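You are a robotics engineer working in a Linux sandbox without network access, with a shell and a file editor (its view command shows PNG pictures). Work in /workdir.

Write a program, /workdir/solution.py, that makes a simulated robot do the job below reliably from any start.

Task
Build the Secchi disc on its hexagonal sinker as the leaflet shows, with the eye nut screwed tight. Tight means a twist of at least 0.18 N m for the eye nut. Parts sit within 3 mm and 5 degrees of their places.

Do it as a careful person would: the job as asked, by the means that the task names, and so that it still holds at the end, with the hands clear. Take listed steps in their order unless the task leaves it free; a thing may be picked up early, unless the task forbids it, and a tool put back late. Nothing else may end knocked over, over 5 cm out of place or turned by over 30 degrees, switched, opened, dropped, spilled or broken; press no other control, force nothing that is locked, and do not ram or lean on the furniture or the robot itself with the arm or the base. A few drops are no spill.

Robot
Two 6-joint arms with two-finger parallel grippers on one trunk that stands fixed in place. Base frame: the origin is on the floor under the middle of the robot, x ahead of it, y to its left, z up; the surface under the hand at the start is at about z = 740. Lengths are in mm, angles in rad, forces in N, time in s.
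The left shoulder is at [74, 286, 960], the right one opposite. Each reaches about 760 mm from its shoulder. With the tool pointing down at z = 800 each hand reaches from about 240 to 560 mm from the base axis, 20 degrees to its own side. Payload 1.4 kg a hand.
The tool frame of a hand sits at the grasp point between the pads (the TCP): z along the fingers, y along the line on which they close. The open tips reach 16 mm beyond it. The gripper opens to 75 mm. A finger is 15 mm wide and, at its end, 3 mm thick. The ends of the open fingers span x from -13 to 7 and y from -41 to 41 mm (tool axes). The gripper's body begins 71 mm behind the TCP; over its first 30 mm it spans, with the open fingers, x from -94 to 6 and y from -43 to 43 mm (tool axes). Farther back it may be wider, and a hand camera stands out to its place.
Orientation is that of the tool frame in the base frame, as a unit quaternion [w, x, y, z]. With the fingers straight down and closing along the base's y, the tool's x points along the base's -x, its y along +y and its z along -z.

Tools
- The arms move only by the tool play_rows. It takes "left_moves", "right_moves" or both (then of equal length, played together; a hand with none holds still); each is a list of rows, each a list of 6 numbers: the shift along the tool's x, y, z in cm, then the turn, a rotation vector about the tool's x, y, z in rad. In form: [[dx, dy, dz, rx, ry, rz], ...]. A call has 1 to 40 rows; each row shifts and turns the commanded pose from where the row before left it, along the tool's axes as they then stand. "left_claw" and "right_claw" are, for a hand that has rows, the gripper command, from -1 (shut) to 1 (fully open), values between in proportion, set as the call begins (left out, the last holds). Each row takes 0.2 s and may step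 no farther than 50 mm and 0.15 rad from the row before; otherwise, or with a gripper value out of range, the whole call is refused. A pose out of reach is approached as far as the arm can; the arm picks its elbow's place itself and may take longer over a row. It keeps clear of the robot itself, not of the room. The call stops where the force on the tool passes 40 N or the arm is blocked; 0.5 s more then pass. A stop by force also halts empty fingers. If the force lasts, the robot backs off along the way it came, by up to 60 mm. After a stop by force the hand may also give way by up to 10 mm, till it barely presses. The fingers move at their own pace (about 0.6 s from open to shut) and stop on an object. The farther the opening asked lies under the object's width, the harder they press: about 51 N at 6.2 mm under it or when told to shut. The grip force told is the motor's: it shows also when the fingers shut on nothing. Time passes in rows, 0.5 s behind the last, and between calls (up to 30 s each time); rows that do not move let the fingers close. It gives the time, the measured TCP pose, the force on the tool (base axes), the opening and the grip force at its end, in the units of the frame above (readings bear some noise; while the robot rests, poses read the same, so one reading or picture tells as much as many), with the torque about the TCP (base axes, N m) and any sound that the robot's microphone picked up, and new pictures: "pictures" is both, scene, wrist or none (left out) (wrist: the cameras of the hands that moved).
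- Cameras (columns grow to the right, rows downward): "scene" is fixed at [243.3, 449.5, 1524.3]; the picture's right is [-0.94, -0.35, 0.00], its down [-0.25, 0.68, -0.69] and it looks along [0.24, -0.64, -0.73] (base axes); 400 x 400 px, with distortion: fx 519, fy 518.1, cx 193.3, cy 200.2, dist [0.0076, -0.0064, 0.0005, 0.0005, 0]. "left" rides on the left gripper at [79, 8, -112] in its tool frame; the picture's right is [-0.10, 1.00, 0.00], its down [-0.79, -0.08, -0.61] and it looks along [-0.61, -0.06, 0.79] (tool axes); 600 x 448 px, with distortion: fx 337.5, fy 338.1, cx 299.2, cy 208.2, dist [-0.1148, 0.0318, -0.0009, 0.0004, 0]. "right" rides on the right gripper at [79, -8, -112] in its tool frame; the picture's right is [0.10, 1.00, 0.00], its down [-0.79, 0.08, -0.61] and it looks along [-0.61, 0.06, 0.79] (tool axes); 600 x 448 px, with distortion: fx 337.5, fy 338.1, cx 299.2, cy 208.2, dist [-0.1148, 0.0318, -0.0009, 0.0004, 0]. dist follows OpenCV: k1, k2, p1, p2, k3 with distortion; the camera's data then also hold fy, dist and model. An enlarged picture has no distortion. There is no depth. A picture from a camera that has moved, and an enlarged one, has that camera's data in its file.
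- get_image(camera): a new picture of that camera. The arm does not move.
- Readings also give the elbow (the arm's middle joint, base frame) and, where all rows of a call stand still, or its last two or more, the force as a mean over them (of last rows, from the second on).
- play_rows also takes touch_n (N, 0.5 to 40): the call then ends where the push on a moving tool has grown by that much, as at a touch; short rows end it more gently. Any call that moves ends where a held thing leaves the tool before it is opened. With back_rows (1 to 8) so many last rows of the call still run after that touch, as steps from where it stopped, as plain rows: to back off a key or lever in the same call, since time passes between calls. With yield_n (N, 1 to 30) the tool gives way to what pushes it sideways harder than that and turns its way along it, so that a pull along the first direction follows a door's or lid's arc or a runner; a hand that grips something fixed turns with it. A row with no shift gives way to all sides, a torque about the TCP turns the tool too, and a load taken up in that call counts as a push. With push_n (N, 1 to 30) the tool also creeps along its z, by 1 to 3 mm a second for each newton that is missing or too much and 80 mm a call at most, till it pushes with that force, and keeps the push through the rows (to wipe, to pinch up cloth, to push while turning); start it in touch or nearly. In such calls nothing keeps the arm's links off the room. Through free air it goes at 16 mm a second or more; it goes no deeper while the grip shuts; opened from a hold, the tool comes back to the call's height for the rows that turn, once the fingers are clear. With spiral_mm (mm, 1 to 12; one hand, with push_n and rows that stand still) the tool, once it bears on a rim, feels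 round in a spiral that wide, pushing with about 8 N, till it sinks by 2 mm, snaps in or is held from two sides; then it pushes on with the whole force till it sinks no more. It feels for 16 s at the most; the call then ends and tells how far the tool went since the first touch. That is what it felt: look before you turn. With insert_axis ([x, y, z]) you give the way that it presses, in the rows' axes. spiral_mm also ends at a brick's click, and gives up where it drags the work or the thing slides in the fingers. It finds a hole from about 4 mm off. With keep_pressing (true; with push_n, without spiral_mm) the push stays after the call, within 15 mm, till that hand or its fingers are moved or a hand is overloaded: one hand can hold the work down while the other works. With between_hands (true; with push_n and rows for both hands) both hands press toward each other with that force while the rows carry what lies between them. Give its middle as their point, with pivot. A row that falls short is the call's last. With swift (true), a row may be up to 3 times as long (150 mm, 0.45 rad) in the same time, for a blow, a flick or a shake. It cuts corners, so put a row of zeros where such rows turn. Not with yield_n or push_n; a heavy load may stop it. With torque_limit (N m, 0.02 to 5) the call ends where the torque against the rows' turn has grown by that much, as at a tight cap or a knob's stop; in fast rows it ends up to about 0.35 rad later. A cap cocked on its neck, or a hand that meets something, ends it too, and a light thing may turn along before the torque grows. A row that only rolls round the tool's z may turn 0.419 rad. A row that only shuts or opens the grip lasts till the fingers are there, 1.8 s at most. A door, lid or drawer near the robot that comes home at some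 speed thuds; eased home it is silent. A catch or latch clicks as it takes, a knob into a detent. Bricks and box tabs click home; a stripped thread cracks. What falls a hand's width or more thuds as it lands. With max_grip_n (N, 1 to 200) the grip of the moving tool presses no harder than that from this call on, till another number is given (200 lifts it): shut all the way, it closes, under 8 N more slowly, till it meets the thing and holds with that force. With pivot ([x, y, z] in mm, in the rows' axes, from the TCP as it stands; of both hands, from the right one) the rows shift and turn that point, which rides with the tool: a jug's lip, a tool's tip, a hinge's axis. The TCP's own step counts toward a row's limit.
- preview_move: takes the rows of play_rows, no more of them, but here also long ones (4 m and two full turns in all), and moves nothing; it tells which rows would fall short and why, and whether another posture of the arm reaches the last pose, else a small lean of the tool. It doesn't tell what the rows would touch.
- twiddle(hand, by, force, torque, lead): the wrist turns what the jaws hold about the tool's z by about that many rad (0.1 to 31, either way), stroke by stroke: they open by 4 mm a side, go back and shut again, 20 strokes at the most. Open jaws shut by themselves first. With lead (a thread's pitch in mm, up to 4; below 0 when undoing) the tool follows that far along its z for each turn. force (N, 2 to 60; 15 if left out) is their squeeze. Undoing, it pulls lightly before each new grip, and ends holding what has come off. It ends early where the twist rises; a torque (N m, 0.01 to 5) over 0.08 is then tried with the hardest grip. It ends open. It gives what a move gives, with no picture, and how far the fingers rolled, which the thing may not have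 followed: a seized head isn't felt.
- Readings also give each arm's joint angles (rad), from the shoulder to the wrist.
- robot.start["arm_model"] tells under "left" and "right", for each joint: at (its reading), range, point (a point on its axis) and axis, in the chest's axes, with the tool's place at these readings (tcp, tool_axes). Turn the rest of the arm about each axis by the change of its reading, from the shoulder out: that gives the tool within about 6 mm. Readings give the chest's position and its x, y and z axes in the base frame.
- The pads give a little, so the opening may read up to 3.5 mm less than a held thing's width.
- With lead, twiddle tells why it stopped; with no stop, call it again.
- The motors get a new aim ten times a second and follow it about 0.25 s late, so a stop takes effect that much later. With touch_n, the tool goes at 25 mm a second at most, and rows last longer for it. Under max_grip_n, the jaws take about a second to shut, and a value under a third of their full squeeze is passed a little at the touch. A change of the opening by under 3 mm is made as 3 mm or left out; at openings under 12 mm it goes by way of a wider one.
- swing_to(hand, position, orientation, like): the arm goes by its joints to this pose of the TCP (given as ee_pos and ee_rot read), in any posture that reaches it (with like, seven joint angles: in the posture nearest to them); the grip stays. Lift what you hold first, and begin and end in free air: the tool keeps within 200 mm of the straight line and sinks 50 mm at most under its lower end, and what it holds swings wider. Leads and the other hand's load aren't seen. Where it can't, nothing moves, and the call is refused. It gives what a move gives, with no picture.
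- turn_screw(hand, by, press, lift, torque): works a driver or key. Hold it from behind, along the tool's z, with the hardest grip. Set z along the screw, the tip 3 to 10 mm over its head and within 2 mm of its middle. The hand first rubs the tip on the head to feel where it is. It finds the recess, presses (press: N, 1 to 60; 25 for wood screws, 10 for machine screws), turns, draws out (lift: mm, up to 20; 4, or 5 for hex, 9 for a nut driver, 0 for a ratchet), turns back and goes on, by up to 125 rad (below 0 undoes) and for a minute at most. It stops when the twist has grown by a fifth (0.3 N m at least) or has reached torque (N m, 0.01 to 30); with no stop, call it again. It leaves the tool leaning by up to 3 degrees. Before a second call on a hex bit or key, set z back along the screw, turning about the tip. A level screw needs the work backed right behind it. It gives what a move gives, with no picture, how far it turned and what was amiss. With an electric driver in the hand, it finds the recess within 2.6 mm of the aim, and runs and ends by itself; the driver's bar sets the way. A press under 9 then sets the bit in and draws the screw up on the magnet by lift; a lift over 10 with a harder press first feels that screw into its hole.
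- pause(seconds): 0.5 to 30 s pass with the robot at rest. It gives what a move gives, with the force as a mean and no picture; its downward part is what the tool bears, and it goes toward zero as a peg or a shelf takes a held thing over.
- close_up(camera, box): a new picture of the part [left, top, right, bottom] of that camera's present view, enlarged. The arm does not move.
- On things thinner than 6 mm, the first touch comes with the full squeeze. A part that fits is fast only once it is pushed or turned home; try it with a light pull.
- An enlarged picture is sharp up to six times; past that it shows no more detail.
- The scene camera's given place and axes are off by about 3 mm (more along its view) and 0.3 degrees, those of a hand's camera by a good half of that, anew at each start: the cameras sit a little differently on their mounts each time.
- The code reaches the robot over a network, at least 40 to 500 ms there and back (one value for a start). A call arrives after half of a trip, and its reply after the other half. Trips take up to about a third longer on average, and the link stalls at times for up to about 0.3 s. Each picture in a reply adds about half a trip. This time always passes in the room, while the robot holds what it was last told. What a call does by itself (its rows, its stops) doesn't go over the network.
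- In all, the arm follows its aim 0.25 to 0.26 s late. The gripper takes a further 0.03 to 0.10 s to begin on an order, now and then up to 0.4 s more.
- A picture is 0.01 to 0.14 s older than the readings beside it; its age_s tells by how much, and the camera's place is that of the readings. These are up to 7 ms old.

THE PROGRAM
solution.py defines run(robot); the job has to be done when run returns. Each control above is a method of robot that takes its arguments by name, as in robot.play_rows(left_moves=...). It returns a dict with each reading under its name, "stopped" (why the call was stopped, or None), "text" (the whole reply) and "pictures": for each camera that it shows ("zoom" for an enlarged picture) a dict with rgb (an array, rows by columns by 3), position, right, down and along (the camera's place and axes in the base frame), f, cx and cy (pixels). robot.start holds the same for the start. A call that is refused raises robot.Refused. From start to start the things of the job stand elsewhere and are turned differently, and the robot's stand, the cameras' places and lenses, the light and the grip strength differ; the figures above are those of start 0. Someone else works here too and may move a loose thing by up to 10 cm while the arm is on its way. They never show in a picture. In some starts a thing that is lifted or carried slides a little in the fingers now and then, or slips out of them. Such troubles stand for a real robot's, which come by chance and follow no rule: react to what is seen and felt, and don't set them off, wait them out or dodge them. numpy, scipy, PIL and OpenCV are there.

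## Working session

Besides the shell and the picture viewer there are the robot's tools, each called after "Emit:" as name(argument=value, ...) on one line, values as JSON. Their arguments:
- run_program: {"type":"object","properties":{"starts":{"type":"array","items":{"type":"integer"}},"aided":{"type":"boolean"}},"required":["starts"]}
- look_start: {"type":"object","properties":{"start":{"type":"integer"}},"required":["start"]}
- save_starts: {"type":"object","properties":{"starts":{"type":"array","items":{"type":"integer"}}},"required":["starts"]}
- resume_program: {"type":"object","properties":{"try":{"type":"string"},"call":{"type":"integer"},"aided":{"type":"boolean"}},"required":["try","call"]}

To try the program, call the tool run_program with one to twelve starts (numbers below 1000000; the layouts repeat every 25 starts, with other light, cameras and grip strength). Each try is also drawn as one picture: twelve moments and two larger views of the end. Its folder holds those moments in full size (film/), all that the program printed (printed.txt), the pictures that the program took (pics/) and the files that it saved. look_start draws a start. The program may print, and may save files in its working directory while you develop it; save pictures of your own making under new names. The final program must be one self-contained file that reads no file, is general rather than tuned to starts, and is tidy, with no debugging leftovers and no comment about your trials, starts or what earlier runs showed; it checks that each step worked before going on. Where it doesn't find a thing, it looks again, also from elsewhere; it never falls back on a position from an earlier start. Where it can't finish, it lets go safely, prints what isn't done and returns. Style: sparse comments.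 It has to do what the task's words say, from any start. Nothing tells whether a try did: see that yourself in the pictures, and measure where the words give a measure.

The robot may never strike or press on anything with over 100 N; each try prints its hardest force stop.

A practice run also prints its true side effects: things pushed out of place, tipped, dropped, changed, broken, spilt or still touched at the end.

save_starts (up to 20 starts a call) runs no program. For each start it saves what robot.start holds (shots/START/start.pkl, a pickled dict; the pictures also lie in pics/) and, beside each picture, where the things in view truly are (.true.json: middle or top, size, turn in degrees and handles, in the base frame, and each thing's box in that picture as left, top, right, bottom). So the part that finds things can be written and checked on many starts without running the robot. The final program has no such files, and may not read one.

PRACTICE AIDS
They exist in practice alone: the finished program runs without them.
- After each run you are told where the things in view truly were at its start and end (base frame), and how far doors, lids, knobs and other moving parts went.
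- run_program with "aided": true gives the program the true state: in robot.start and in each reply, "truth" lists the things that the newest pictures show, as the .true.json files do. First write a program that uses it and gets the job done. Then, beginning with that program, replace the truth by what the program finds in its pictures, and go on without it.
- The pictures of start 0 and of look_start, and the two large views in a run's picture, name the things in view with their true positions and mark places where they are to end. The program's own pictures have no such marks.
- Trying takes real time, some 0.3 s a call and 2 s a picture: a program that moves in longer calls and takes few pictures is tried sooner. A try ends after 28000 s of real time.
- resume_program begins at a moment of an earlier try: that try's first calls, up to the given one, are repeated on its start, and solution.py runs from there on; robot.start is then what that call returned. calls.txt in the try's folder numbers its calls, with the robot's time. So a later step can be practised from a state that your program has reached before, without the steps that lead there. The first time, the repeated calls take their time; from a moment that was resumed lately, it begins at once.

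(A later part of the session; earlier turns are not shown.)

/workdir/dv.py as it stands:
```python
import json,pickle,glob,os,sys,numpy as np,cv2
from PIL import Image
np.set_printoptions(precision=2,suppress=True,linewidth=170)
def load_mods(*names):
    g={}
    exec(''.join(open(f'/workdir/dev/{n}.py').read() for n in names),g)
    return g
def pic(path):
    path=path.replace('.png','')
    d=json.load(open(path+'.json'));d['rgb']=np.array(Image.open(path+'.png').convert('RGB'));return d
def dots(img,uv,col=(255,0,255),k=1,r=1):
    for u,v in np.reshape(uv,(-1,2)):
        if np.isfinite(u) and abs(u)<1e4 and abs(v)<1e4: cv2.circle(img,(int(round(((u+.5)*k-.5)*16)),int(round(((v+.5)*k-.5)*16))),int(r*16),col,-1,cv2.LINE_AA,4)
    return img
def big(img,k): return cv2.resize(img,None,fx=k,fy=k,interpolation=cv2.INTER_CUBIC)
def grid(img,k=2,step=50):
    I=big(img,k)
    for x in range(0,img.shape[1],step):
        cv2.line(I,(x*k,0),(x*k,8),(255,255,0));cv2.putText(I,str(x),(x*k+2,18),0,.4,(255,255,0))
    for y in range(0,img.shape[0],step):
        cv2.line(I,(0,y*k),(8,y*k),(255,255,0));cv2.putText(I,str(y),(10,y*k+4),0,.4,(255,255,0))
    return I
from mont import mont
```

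```bash
cd /workdir; cmp solution.py old/final9.py && cmp solution.py runs/036_start236/solution.py && echo same; ls runs/036_start236 runs/036_start236/film; tail -12 runs/036_start236/calls.txt | cut -c1-260; grep -l -i -E "left the tool|thud|crack" runs/036_*/calls.txt runs/036_*/printed.txt; grep -i -h -E "stopped|thud|crack" runs/036_*/calls.txt | cut -c1-200 | head
```

```text
same
runs/036_start236:
calls.txt
film
film.png
pics
printed.txt
solution.py

runs/036_start236/film:
00_0s.png
01_47s.png
02_84s.png
03_120s.png
04_171s.png
05_240s.png
06_297s.png
07_410s.png
08_562s.png
09_697s.png
10_816s.png
11_935s.png
666 914.1 s play_rows
667 915.8 s play_rows
668 917.4 s play_rows
669 918.7 s play_rows
670 919.9 s play_rows
671 921.4 s play_rows
672 923.6 s play_rows
673 924.8 s play_rows
674 929.3 s play_rows
675 929.4 s get_image
676 929.7 s close_up
677 934.5 s play_rows
```

View /workdir/runs/036_start245/film.png

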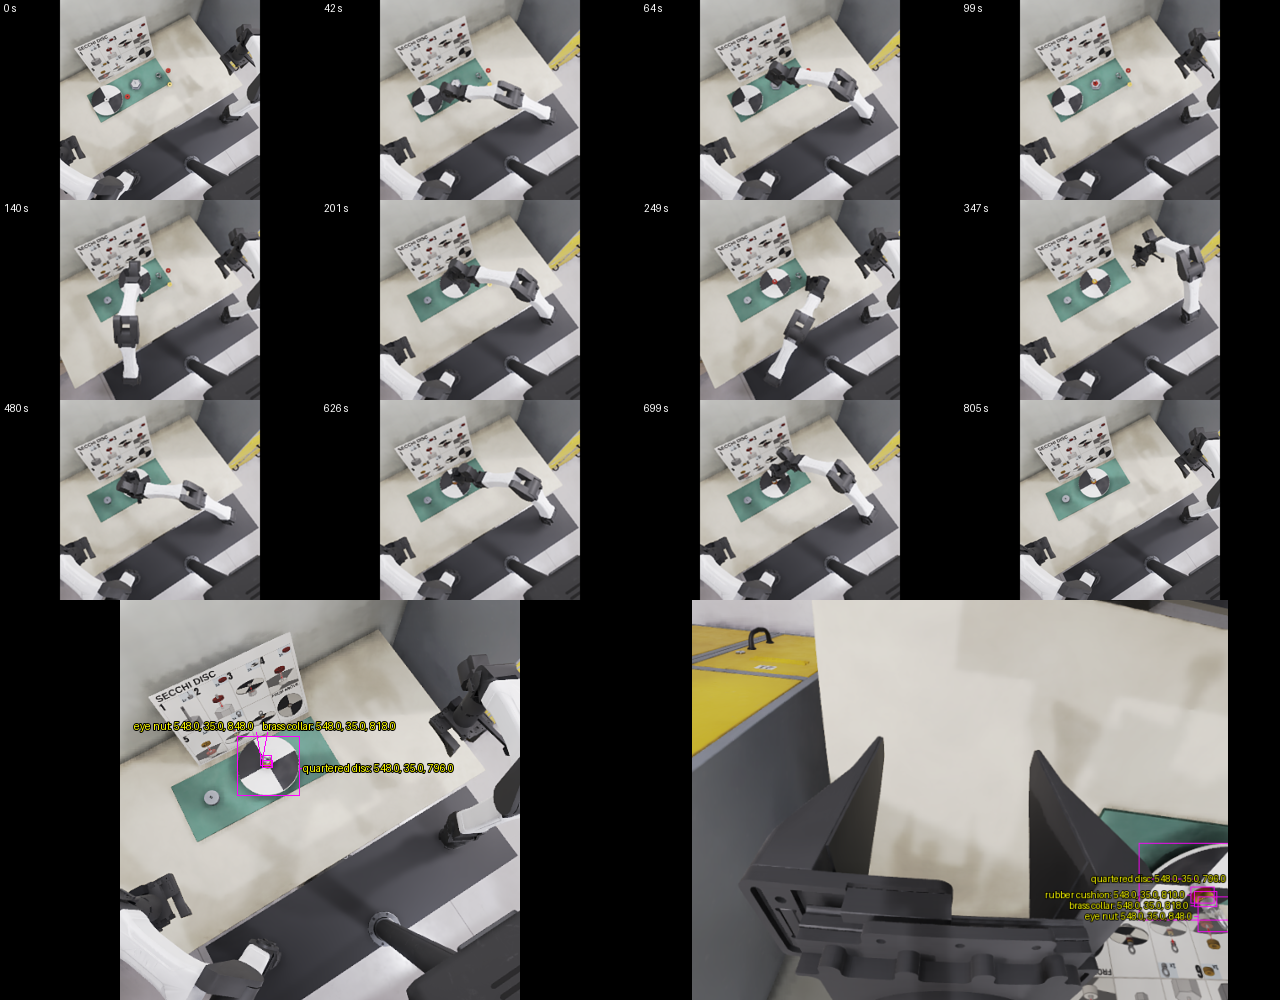

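View /workdir/runs/036_start236/film.png

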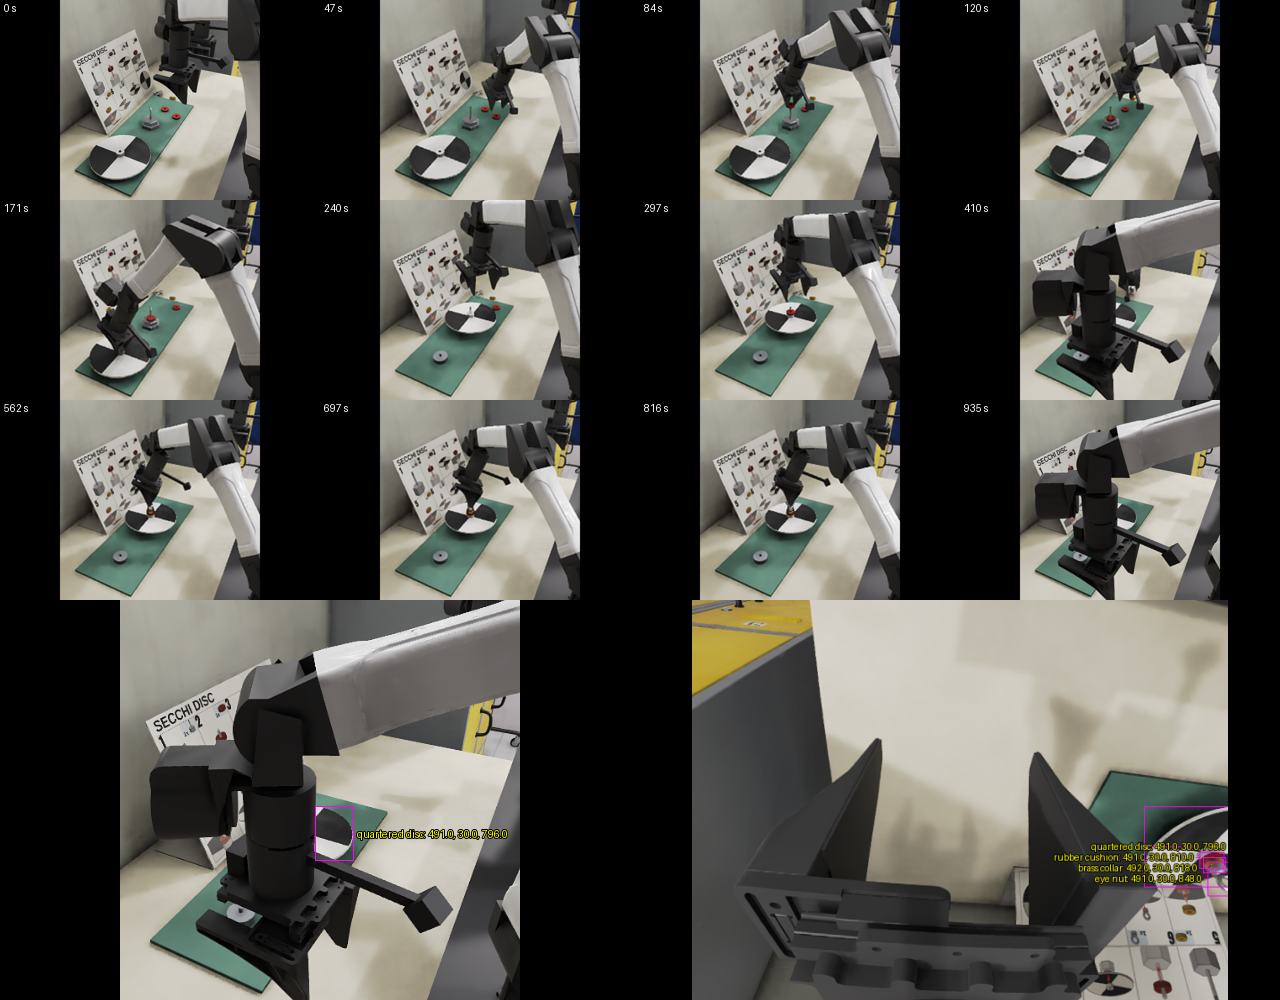

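View /workdir/runs/036_start237/film.png

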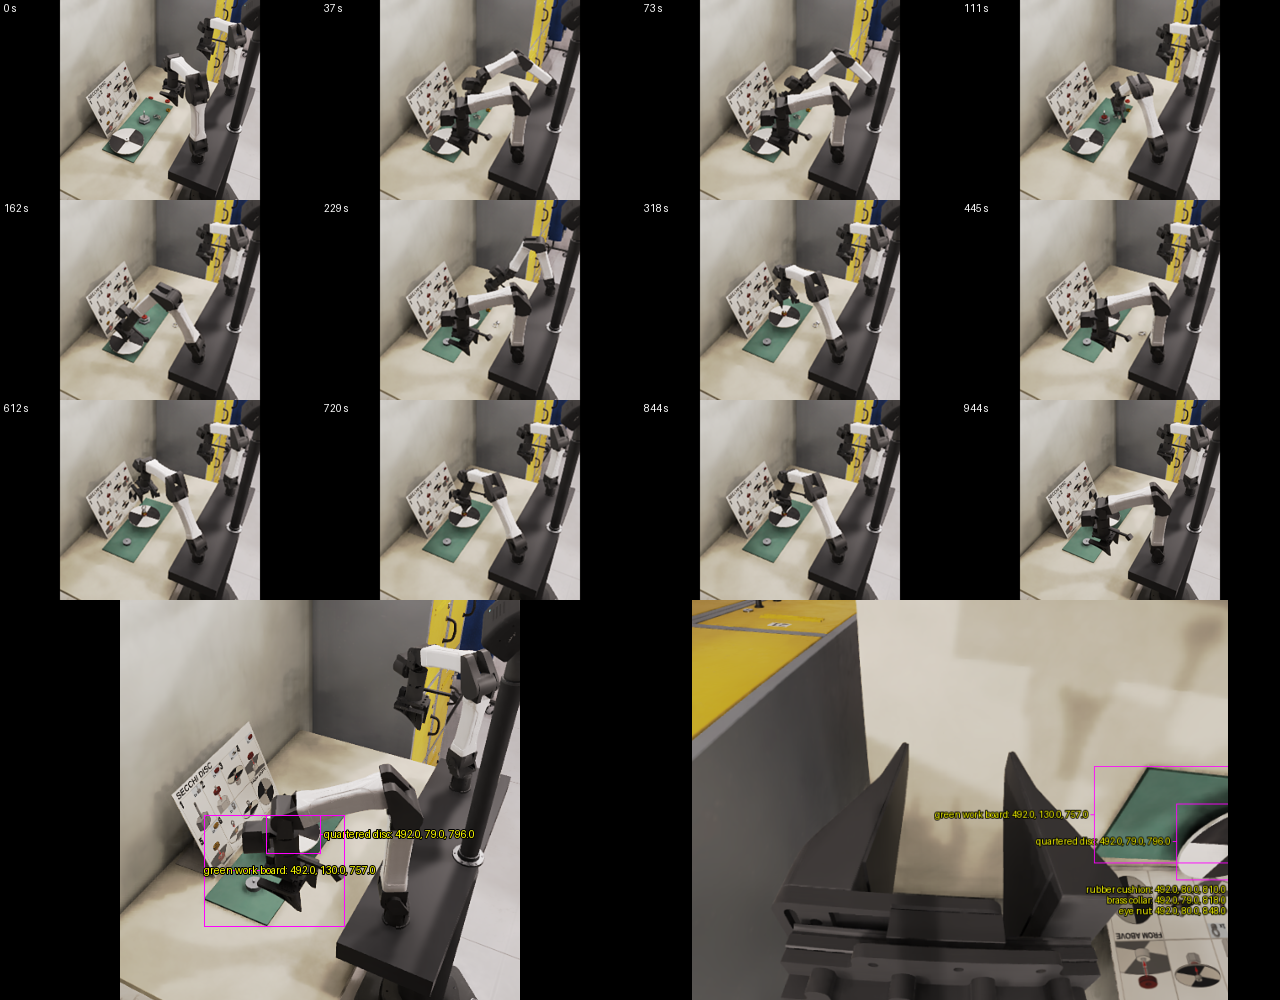

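```bash
cd /workdir && cat sheet.py; ls runs/036_start237/pics | grep -c png; ls runs/036_start237/pics | grep png | head -100 | tr '\n' ' '; echo; awk '{print $1, $2, $4}' runs/036_start237/calls.txt | awk '$3!="play_rows"' | awk '{printf "%s:%s:%s ", $1,$2,substr($3,1,1)}' | cut -c1-2500
```

```text
# sheet.py RUN first last [width cols]
from dv import *
r,a,b=sys.argv[1],int(sys.argv[2]),int(sys.argv[3]);w=int(sys.argv[4]) if len(sys.argv)>4 else 200;c=int(sys.argv[5]) if len(sys.argv)>5 else 9
F=sorted(glob.glob(f'runs/{r}/pics/*.png'),key=lambda f:int(os.path.basename(f).split('_')[0]))
F=[f for f in F if a<=int(os.path.basename(f).split('_')[0])<=b and 'scene' not in f]
h=w*448//600;S=np.zeros((-(-len(F)//c)*h,c*w,3),np.uint8)
for i,f in enumerate(F):
    I=cv2.resize(np.array(Image.open(f).convert('RGB')),(w,h),interpolation=cv2.INTER_AREA)[::-1,::-1].copy()
    cv2.putText(I,os.path.basename(f)[:-4].replace('_zoom','').replace('_right','r').replace('_left','l'),(3,14),0,.5,(255,0,255),2);S[i//c*h:i//c*h+h,i%c*w:i%c*w+w]=I
Image.fromarray(S).save('m.png');print(len(F))
144
000_left.png 000_right.png 000_scene.png 006_left.png 007_left.png 008_zoom.png 009_zoom.png 010_zoom.png 013_left.png 014_zoom.png 018_right.png 019_right.png 021_zoom.png 023_right.png 027_right.png 028_zoom.png 032_right.png 033_zoom.png 039_zoom.png 044_zoom.png 048_right.png 049_zoom.png 053_right.png 054_zoom.png 061_zoom.png 079_right.png 080_zoom.png 086_left.png 087_zoom.png 090_left.png 091_zoom.png 096_zoom.png 101_zoom.png 104_left.png 113_left.png 114_zoom.png 118_left.png 120_left.png 123_left.png 124_zoom.png 127_left.png 128_zoom.png 134_zoom.png 143_zoom.png 147_left.png 148_zoom.png 153_left.png 154_zoom.png 162_zoom.png 176_left.png 177_zoom.png 182_right.png 183_zoom.png 185_right.png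 186_zoom.png 191_zoom.png 195_zoom.png 198_right.png 199_zoom.png 202_right.png 203_zoom.png 210_zoom.png 221_right.png 222_zoom.png 227_left.png 228_zoom.png 231_left.png 232_zoom.png 238_zoom.png 243_zoom.png 246_left.png 247_zoom.png 257_left.png 258_zoom.png 267_zoom.png 276_left.png 277_zoom.png 280_left.png 281_zoom.png 283_left.png 284_zoom.png 293_zoom.png 297_zoom.png 301_left.png 316_left.png 317_zoom.png 322_right.png 323_zoom.png 325_right.png 326_zoom.png 332_zoom.png 337_zoom.png 343_right.png 344_zoom.png 349_left.png 350_zoom.png 354_right.png 355_zoom.png 359_left.png 360_zoom.png 
4:11.2:g 5:14.0:g 6:14.4:c 7:14.8:c 8:15.3:c 10:19.1:g 11:19.7:c 14:28.2:g 15:30.6:g 16:31.0:c 18:34.6:g 21:41.5:g 22:41.9:c 25:45.4:g 26:45.8:c 31:49.8:c 35:55.5:c 38:63.1:g 39:63.4:c 43:66.8:g 44:67.2:c 50:72.2:c 64:92.3:g 65:92.7:c 69:105.6:g 70:106.1:c 73:109.6:g 74:110.0:c 78:113.1:c 82:118.6:c 84:127.0:g 92:136.3:g 93:136.7:c 96:145.1:g 98:147.2:g 101:152.4:g 102:152.8:c 104:155.2:g 105:155.5:c 111:160.8:c 119:169.5:c 122:174.7:g 123:175.1:c 128:179.8:g 129:180.2:c 136:186.1:c 148:202.4:g 149:202.8:c 153:216.4:g 154:217.2:c 156:219.5:g 157:220.3:c 162:224.5:c 165:229.4:c 168:235.7:g 169:236.1:c 172:238.5:g 173:238.8:c 179:243.8:c 189:257.6:g 190:258.0:c 194:271.4:g 195:271.8:c 198:275.2:g 199:275.6:c 205:280.8:c 209:286.3:c 212:290.8:g 213:291.1:c 223:299.9:g 224:300.3:c 232:307.2:c 240:318.5:g 241:318.9:c 244:326.3:g 245:326.7:c 247:329.4:g 248:329.8:c 256:336.8:c 260:342.5:c 264:351.7:g 278:367.1:g 279:367.5:c 283:382.4:g 284:382.8:c 286:384.7:g 287:385.3:c 293:390.5:c 297:396.4:c 303:409.2:g 304:409.6:c 308:423.5:g 309:423.8:c 313:437.6:g 314:437.9:c 317:450.7:g 318:451.0:c 321:463.5:g 322:463.9:c 325:468.2:g 326:468.5:c 329:471.7:g 330:472.1:c 336:477.4:c 340:483.5:c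 342:492.1:g 351:502.7:g 352:503.0:c 355:508.2:g 356:508.8:c 359:515.0:g 360:515.4:c 363:521.8:g 364:522.2:c 366:525.2:g 367:525.6:c 372:530.0:c 376:535.8:c 378:543.1:g 391:557.8:g 392:558.1:c 396:571.9:g 397:572.2:c 399:574.2:g 400:574.6:c 405:578.6:c 409:584.2:c 412:589.2:g 413:589.5:c 418:593.6:g 419:594.0:c 429:603.3:c 434:612.2:g 435:612.6:c 438:618.1:g 441:624.8:g 486:720.2:g 533:816.8:g 586:919.9:g 596:939.0:g 597:939.3:c 
```

```bash
cd /workdir && python3 sheet.py 036_start237 315 430 200 8 && cp m.png m237.png && python3 sheet.py 036_start236 110 290 200 8 && cp m.png m236.png
```

```text
38
45
```

View /workdir/m237.png

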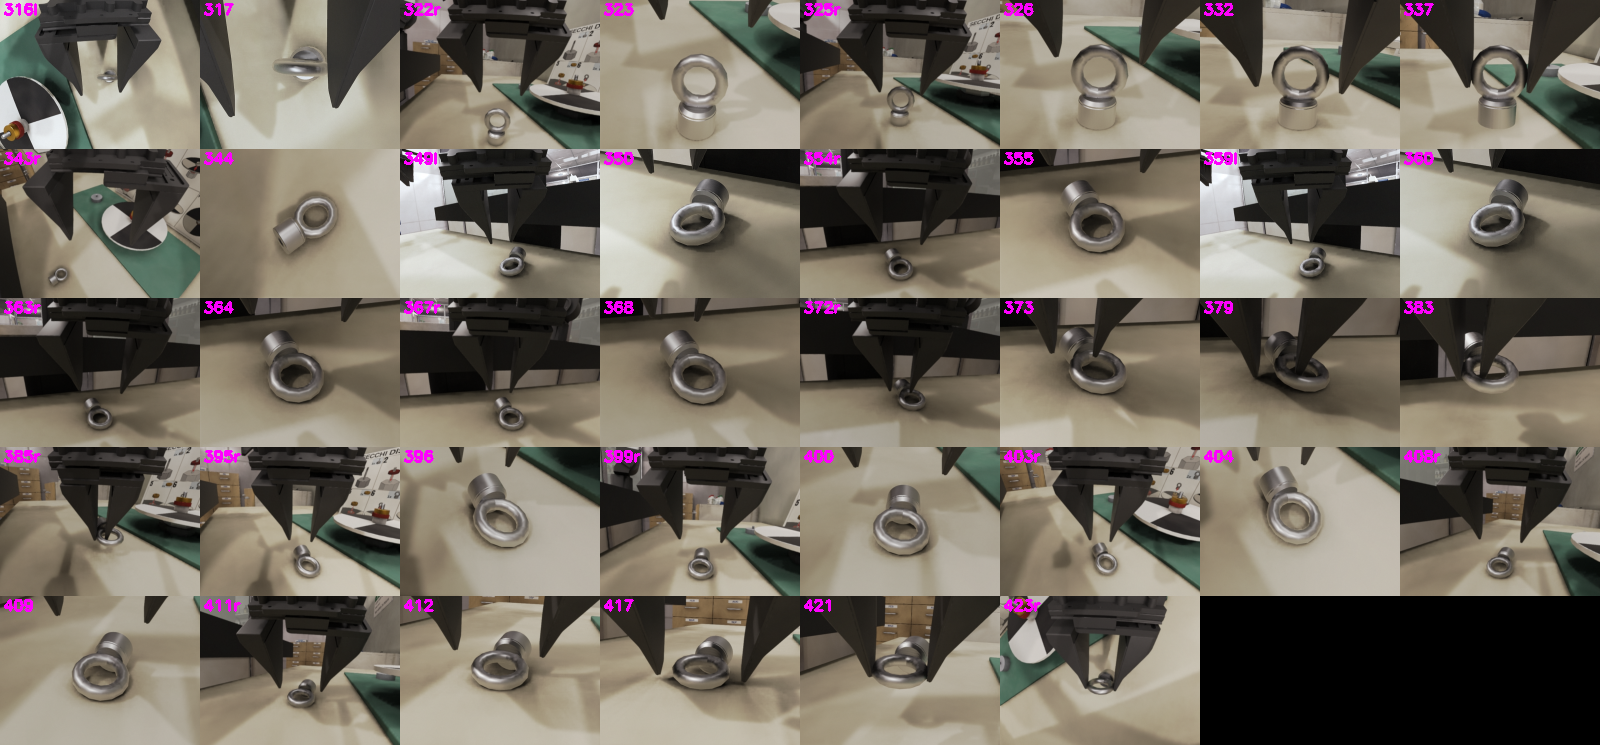

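View /workdir/m236.png

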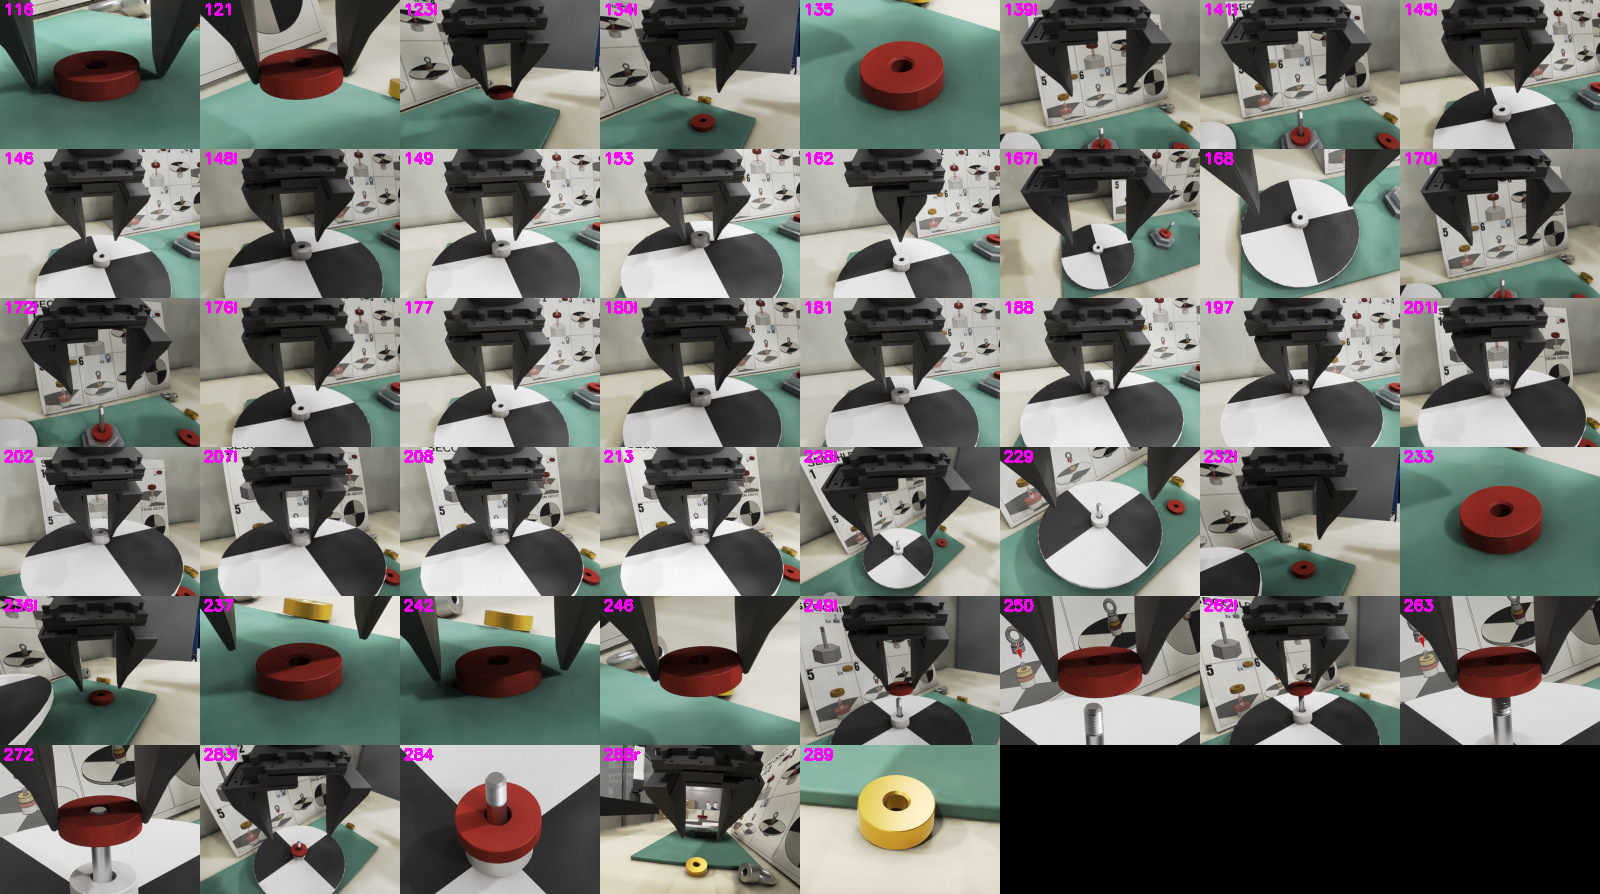

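Emit:
run_program(starts=[248,249,250,251,252,253,254,255,256,257,258,259])

```text
start 248: the program ran to its end; ended at 775 s after 571 calls; force stops 0; side effects: none; picture: runs/037_start248/film.png
truly, at the start (base frame, mm): rubber cushion middle [535.0, -207.0, 752.0], turned 120.0 degrees; rubber cushion middle [509.0, -265.0, 744.0], turned 175.0 degrees; quartered disc middle [592.0, 190.0, 774.0], turned -90.0 degrees; brass collar middle [490.0, -144.0, 752.0], turned 135.0 degrees; eye nut middle [514.0, -74.0, 757.0], turned 145.0 degrees; hexagonal sinker middle [592.0, -20.0, 791.0], turned -90.0 degrees; green work board middle [592.0, 30.0, 757.0], turned -90.0 degrees
truly, at the end (base frame, mm): rubber cushion middle [591.0, -20.0, 810.0], turned 140.0 degrees; quartered disc middle [591.0, -20.0, 796.0], turned -89.0 degrees; brass collar middle [591.0, -20.0, 818.0], turned 136.0 degrees; eye nut middle [591.0, -20.0, 848.0], turned 74.0 degrees
Trying again: the cushion is not where it was
Trying again: the cushion is not where it was
The Secchi disc is built and its eye nut is tight.

start 249: the program ran to its end; ended at 923 s after 529 calls; force stops 0; side effects: none; picture: runs/037_start249/film.png
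truly, at the start (base frame, mm): rubber cushion middle [430.0, -91.0, 752.0], turned -152.0 degrees; rubber cushion middle [481.0, -258.0, 744.0], turned 60.0 degrees; quartered disc middle [492.0, 190.0, 774.0], turned -90.0 degrees; brass collar middle [436.0, -149.0, 752.0], turned -121.0 degrees; eye nut middle [502.0, -149.0, 757.0], turned 135.0 degrees; green work board middle [492.0, 30.0, 757.0], turned -90.0 degrees; hexagonal sinker middle [492.0, -20.0, 791.0], turned -90.0 degrees; secchi disc leaflet middle [692.0, -25.0, 883.0], turned -90.0 degrees
truly, at the end (base frame, mm): rubber cushion middle [492.0, -20.0, 810.0], turned 30.0 degrees; quartered disc middle [492.0, -20.0, 796.0], turned -89.0 degrees; brass collar middle [492.0, -20.0, 818.0], turned -115.0 degrees; eye nut middle [492.0, -20.0, 848.0], turned 86.0 degrees
The Secchi disc is built and its eye nut is tight.

start 250: the program ran to its end; ended at 742 s after 500 calls; force stops 0; side effects: none; picture: runs/037_start250/film.png
truly, at the start (base frame, mm): rubber cushion middle [433.0, -44.0, 752.0], turned -78.0 degrees; rubber cushion middle [453.0, -218.0, 752.0], turned 125.0 degrees; quartered disc middle [492.0, 90.0, 774.0], turned -90.0 degrees; brass collar middle [504.0, -369.0, 744.0], turned 47.0 degrees; eye nut middle [451.0, -282.0, 757.0], turned -130.0 degrees; hexagonal sinker middle [492.0, -120.0, 791.0], turned -90.0 degrees; green work board middle [492.0, -70.0, 757.0], turned -90.0 degrees; clipboard middle [550.0, 700.0, 859.0], turned -90.0 degrees
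truly, at the end (base frame, mm): rubber cushion middle [491.0, -120.0, 782.0], turned -89.0 degrees; rubber cushion middle [491.0, -120.0, 810.0], turned 128.0 degrees; quartered disc middle [492.0, -121.0, 796.0], turned -90.0 degrees; brass collar middle [492.0, -121.0, 818.0], turned 76.0 degrees; eye nut middle [491.0, -120.0, 848.0], turned -138.0 degrees; clipboard middle [550.0, 700.0, 859.0], turned -90.0 degrees; hexagonal sinker middle [491.0, -120.0, 791.0], turned -92.0 degrees
The Secchi disc is built and its eye nut is tight.

start 251: the program ran to its end; ended at 743 s after 572 calls; force stops 0; side effects: none; picture: runs/037_start251/film.png
truly, at the start (base frame, mm): rubber cushion middle [465.0, -197.0, 752.0], turned -29.0 degrees; rubber cushion middle [440.0, 65.0, 752.0], turned 110.0 degrees; quartered disc middle [492.0, 190.0, 774.0], turned -90.0 degrees; brass collar middle [396.0, -196.0, 752.0], turned 22.0 degrees; eye nut middle [484.0, -79.0, 757.0], turned -130.0 degrees; green work board middle [492.0, 30.0, 757.0], turned -90.0 degrees; hexagonal sinker middle [492.0, -20.0, 791.0], turned -90.0 degrees; secchi disc leaflet middle [699.0, 5.0, 883.0], turned -92.0 degrees
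truly, at the end (base frame, mm): rubber cushion middle [492.0, -20.0, 810.0], turned -8.0 degrees; quartered disc middle [492.0, -20.0, 796.0], turned -90.0 degrees; brass collar middle [492.0, -20.0, 818.0], turned 31.0 degrees; eye nut middle [492.0, -20.0, 848.0], turned -160.0 degrees
The Secchi disc is built and its eye nut is tight.

start 252: the program ran to its end; ended at 1121 s after 927 calls; force stops 0; side effects: none; picture: runs/037_start252/film.png
truly, at the start (base frame, mm): rubber cushion middle [515.0, -196.0, 752.0], turned 14.0 degrees; rubber cushion middle [443.0, -158.0, 752.0], turned -108.0 degrees; quartered disc middle [492.0, 140.0, 774.0], turned -90.0 degrees; brass collar middle [393.0, -316.0, 744.0], turned 111.0 degrees; eye nut middle [449.0, -308.0, 749.0], turned -120.0 degrees; hexagonal sinker middle [492.0, -70.0, 791.0], turned -90.0 degrees; green work board middle [492.0, -20.0, 757.0], turned -90.0 degrees
truly, at the end (base frame, mm): rubber cushion middle [491.0, -70.0, 810.0], turned 28.0 degrees; quartered disc middle [491.0, -70.0, 796.0], turned -89.0 degrees; brass collar middle [491.0, -70.0, 818.0], turned 133.0 degrees; eye nut middle [492.0, -70.0, 848.0], turned -100.0 degrees
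Trying again: the fingers do not get to the eye nut
Trying again: the fingers do not get to the eye nut
The Secchi disc is built and its eye nut is tight.

start 253: the program ran to its end; ended at 740 s after 553 calls; force stops 0; side effects: none; picture: runs/037_start253/film.png
truly, at the start (base frame, mm): rubber cushion middle [421.0, -27.0, 752.0], turned 103.0 degrees; rubber cushion middle [404.0, -102.0, 752.0], turned 47.0 degrees; quartered disc middle [492.0, 240.0, 774.0], turned -90.0 degrees; brass collar middle [554.0, -217.0, 744.0], turned -93.0 degrees; eye nut middle [481.0, -28.0, 757.0], turned 155.0 degrees; hexagonal sinker middle [492.0, 30.0, 791.0], turned -90.0 degrees; green work board middle [492.0, 80.0, 757.0], turned -90.0 degrees
truly, at the end (base frame, mm): rubber cushion middle [492.0, 30.0, 810.0], turned 63.0 degrees; quartered disc middle [491.0, 30.0, 796.0], turned -91.0 degrees; brass collar middle [492.0, 30.0, 818.0], turned -75.0 degrees; eye nut middle [492.0, 30.0, 848.0], turned -20.0 degrees
Trying again: the eye nut is not in the fingers as it should be
The Secchi disc is built and its eye nut is tight.

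start 254: the program ran to its end; ended at 797 s after 576 calls; force stops 0; side effects: none; picture: runs/037_start254/film.png
truly, at the start (base frame, mm): rubber cushion middle [499.0, -189.0, 752.0], turned -174.0 degrees; rubber cushion middle [389.0, -170.0, 752.0], turned 71.0 degrees; quartered disc middle [492.0, 190.0, 774.0], turned -90.0 degrees; brass collar middle [524.0, -244.0, 749.0], turned 116.0 degrees; eye nut middle [408.0, -237.0, 753.0], turned 33.0 degrees; hexagonal sinker middle [492.0, -20.0, 791.0], turned -90.0 degrees; green work board middle [492.0, 30.0, 757.0], turned -90.0 degrees; secchi disc leaflet middle [698.0, 28.0, 883.0], turned -92.0 degrees
truly, at the end (base frame, mm): rubber cushion middle [492.0, -20.0, 810.0], turned 69.0 degrees; quartered disc middle [492.0, -20.0, 796.0], turned -90.0 degrees; brass collar middle [492.0, -20.0, 818.0], turned -137.0 degrees; eye nut middle [492.0, -20.0, 848.0], turned -104.0 degrees
The Secchi disc is built and its eye nut is tight.

start 255: the program ran to its end; ended at 1413 s after 1359 calls; force stops 0; side effects: none; picture: runs/037_start255/film.png
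truly, at the start (base frame, mm): rubber cushion middle [546.0, 111.0, 752.0], turned 1.0 degrees; rubber cushion middle [478.0, -51.0, 752.0], turned 104.0 degrees; quartered disc middle [542.0, 240.0, 774.0], turned -90.0 degrees; brass collar middle [527.0, -194.0, 749.0], turned -110.0 degrees; eye nut middle [628.0, -223.0, 749.0], turned 73.0 degrees
truly, at the end (base frame, mm): rubber cushion middle [542.0, 31.0, 810.0], turned 105.0 degrees; quartered disc middle [542.0, 31.0, 796.0], turned -87.0 degrees; brass collar middle [542.0, 30.0, 818.0], turned -4.0 degrees; eye nut middle [526.0, -269.0, 749.0], turned 4.0 degrees
Not done: not on the sinker: eye nut
Not done: the eye nut is not tight.

start 256: the program ran to its end; ended at 794 s after 636 calls; force stops 0; side effects: none; picture: runs/037_start256/film.png
truly, at the start (base frame, mm): rubber cushion middle [558.0, -368.0, 744.0], turned -14.0 degrees; rubber cushion middle [490.0, -37.0, 752.0], turned -122.0 degrees; quartered disc middle [542.0, 90.0, 774.0], turned -90.0 degrees; brass collar middle [433.0, -180.0, 751.0], turned 104.0 degrees; eye nut middle [554.0, -44.0, 757.0], turned -152.0 degrees; hexagonal sinker middle [542.0, -120.0, 791.0], turned -90.0 degrees; green work board middle [542.0, -70.0, 757.0], turned -90.0 degrees
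truly, at the end (base frame, mm): rubber cushion middle [543.0, -120.0, 810.0], turned 18.0 degrees; quartered disc middle [543.0, -120.0, 796.0], turned -88.0 degrees; brass collar middle [543.0, -120.0, 818.0], turned 127.0 degrees; eye nut middle [542.0, -120.0, 848.0], turned -113.0 degrees
Trying again: there is no free place for the eye nut
Trying again: there is no free place for the eye nut
Trying again: there is no free place for the eye nut
The Secchi disc is built and its eye nut is tight.

start 257: the program ran to its end; ended at 797 s after 543 calls; force stops 0; side effects: none; picture: runs/037_start257/film.png
truly, at the start (base frame, mm): rubber cushion middle [515.0, -152.0, 752.0], turned -153.0 degrees; rubber cushion middle [384.0, -173.0, 751.0], turned 89.0 degrees; quartered disc middle [492.0, 190.0, 774.0], turned -90.0 degrees; brass collar middle [493.0, 66.0, 752.0], turned -103.0 degrees; eye nut middle [411.0, -253.0, 752.0], turned -21.0 degrees; hexagonal sinker middle [492.0, -20.0, 791.0], turned -90.0 degrees; green work board middle [492.0, 30.0, 757.0], turned -90.0 degrees; secchi disc leaflet middle [690.0, 34.0, 883.0], turned -89.0 degrees
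truly, at the end (base frame, mm): rubber cushion middle [492.0, -20.0, 810.0], turned 121.0 degrees; quartered disc middle [491.0, -20.0, 796.0], turned -88.0 degrees; brass collar middle [491.0, -20.0, 818.0], turned -143.0 degrees; eye nut middle [492.0, -20.0, 848.0], turned -96.0 degrees
The Secchi disc is built and its eye nut is tight.

start 258: the program ran to its end; ended at 800 s after 502 calls; force stops 0; side effects: none; picture: runs/037_start258/film.png
truly, at the start (base frame, mm): rubber cushion middle [577.0, -356.0, 744.0], turned -155.0 degrees; rubber cushion middle [491.0, -60.0, 752.0], turned -166.0 degrees; quartered disc middle [492.0, 90.0, 774.0], turned -90.0 degrees; brass collar middle [514.0, -328.0, 752.0], turned -38.0 degrees; eye nut middle [424.0, -340.0, 752.0], turned -127.0 degrees; hexagonal sinker middle [492.0, -120.0, 791.0], turned -90.0 degrees; green work board middle [492.0, -70.0, 757.0], turned -90.0 degrees; clipboard middle [550.0, 700.0, 859.0], turned -90.0 degrees
truly, at the end (base frame, mm): rubber cushion middle [492.0, -120.0, 810.0], turned -83.0 degrees; rubber cushion middle [492.0, -120.0, 782.0], turned 145.0 degrees; quartered disc middle [492.0, -120.0, 796.0], turned -87.0 degrees; brass collar middle [492.0, -120.0, 818.0], turned -15.0 degrees; eye nut middle [492.0, -120.0, 848.0], turned -122.0 degrees; clipboard middle [550.0, 700.0, 859.0], turned -90.0 degrees; hexagonal sinker middle [492.0, -120.0, 791.0], turned -92.0 degrees
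The Secchi disc is built and its eye nut is tight.

start 259: the program ran to its end; ended at 754 s after 535 calls; force stops 0; side effects: none; picture: runs/037_start259/film.png
truly, at the start (base frame, mm): rubber cushion middle [601.0, -193.0, 750.0], turned -132.0 degrees; rubber cushion middle [482.0, -38.0, 752.0], turned 91.0 degrees; quartered disc middle [542.0, 240.0, 774.0], turned -90.0 degrees; brass collar middle [536.0, 114.0, 752.0], turned -2.0 degrees; eye nut middle [454.0, -85.0, 757.0], turned 1.0 degrees; green work board middle [542.0, 80.0, 757.0], turned -90.0 degrees; hexagonal sinker middle [542.0, 30.0, 791.0], turned -90.0 degrees
truly, at the end (base frame, mm): rubber cushion middle [542.0, 30.0, 810.0], turned -40.0 degrees; quartered disc middle [542.0, 30.0, 796.0], turned -90.0 degrees; brass collar middle [542.0, 30.0, 818.0], turned 39.0 degrees; eye nut middle [542.0, 30.0, 848.0], turned -6.0 degrees
The Secchi disc is built and its eye nut is tight.
```

```bash
cd /workdir; ls runs/037_start255/pics | grep -c png; python3 sheet.py 037_start255 270 560 200 8
```

```text
402
76
```

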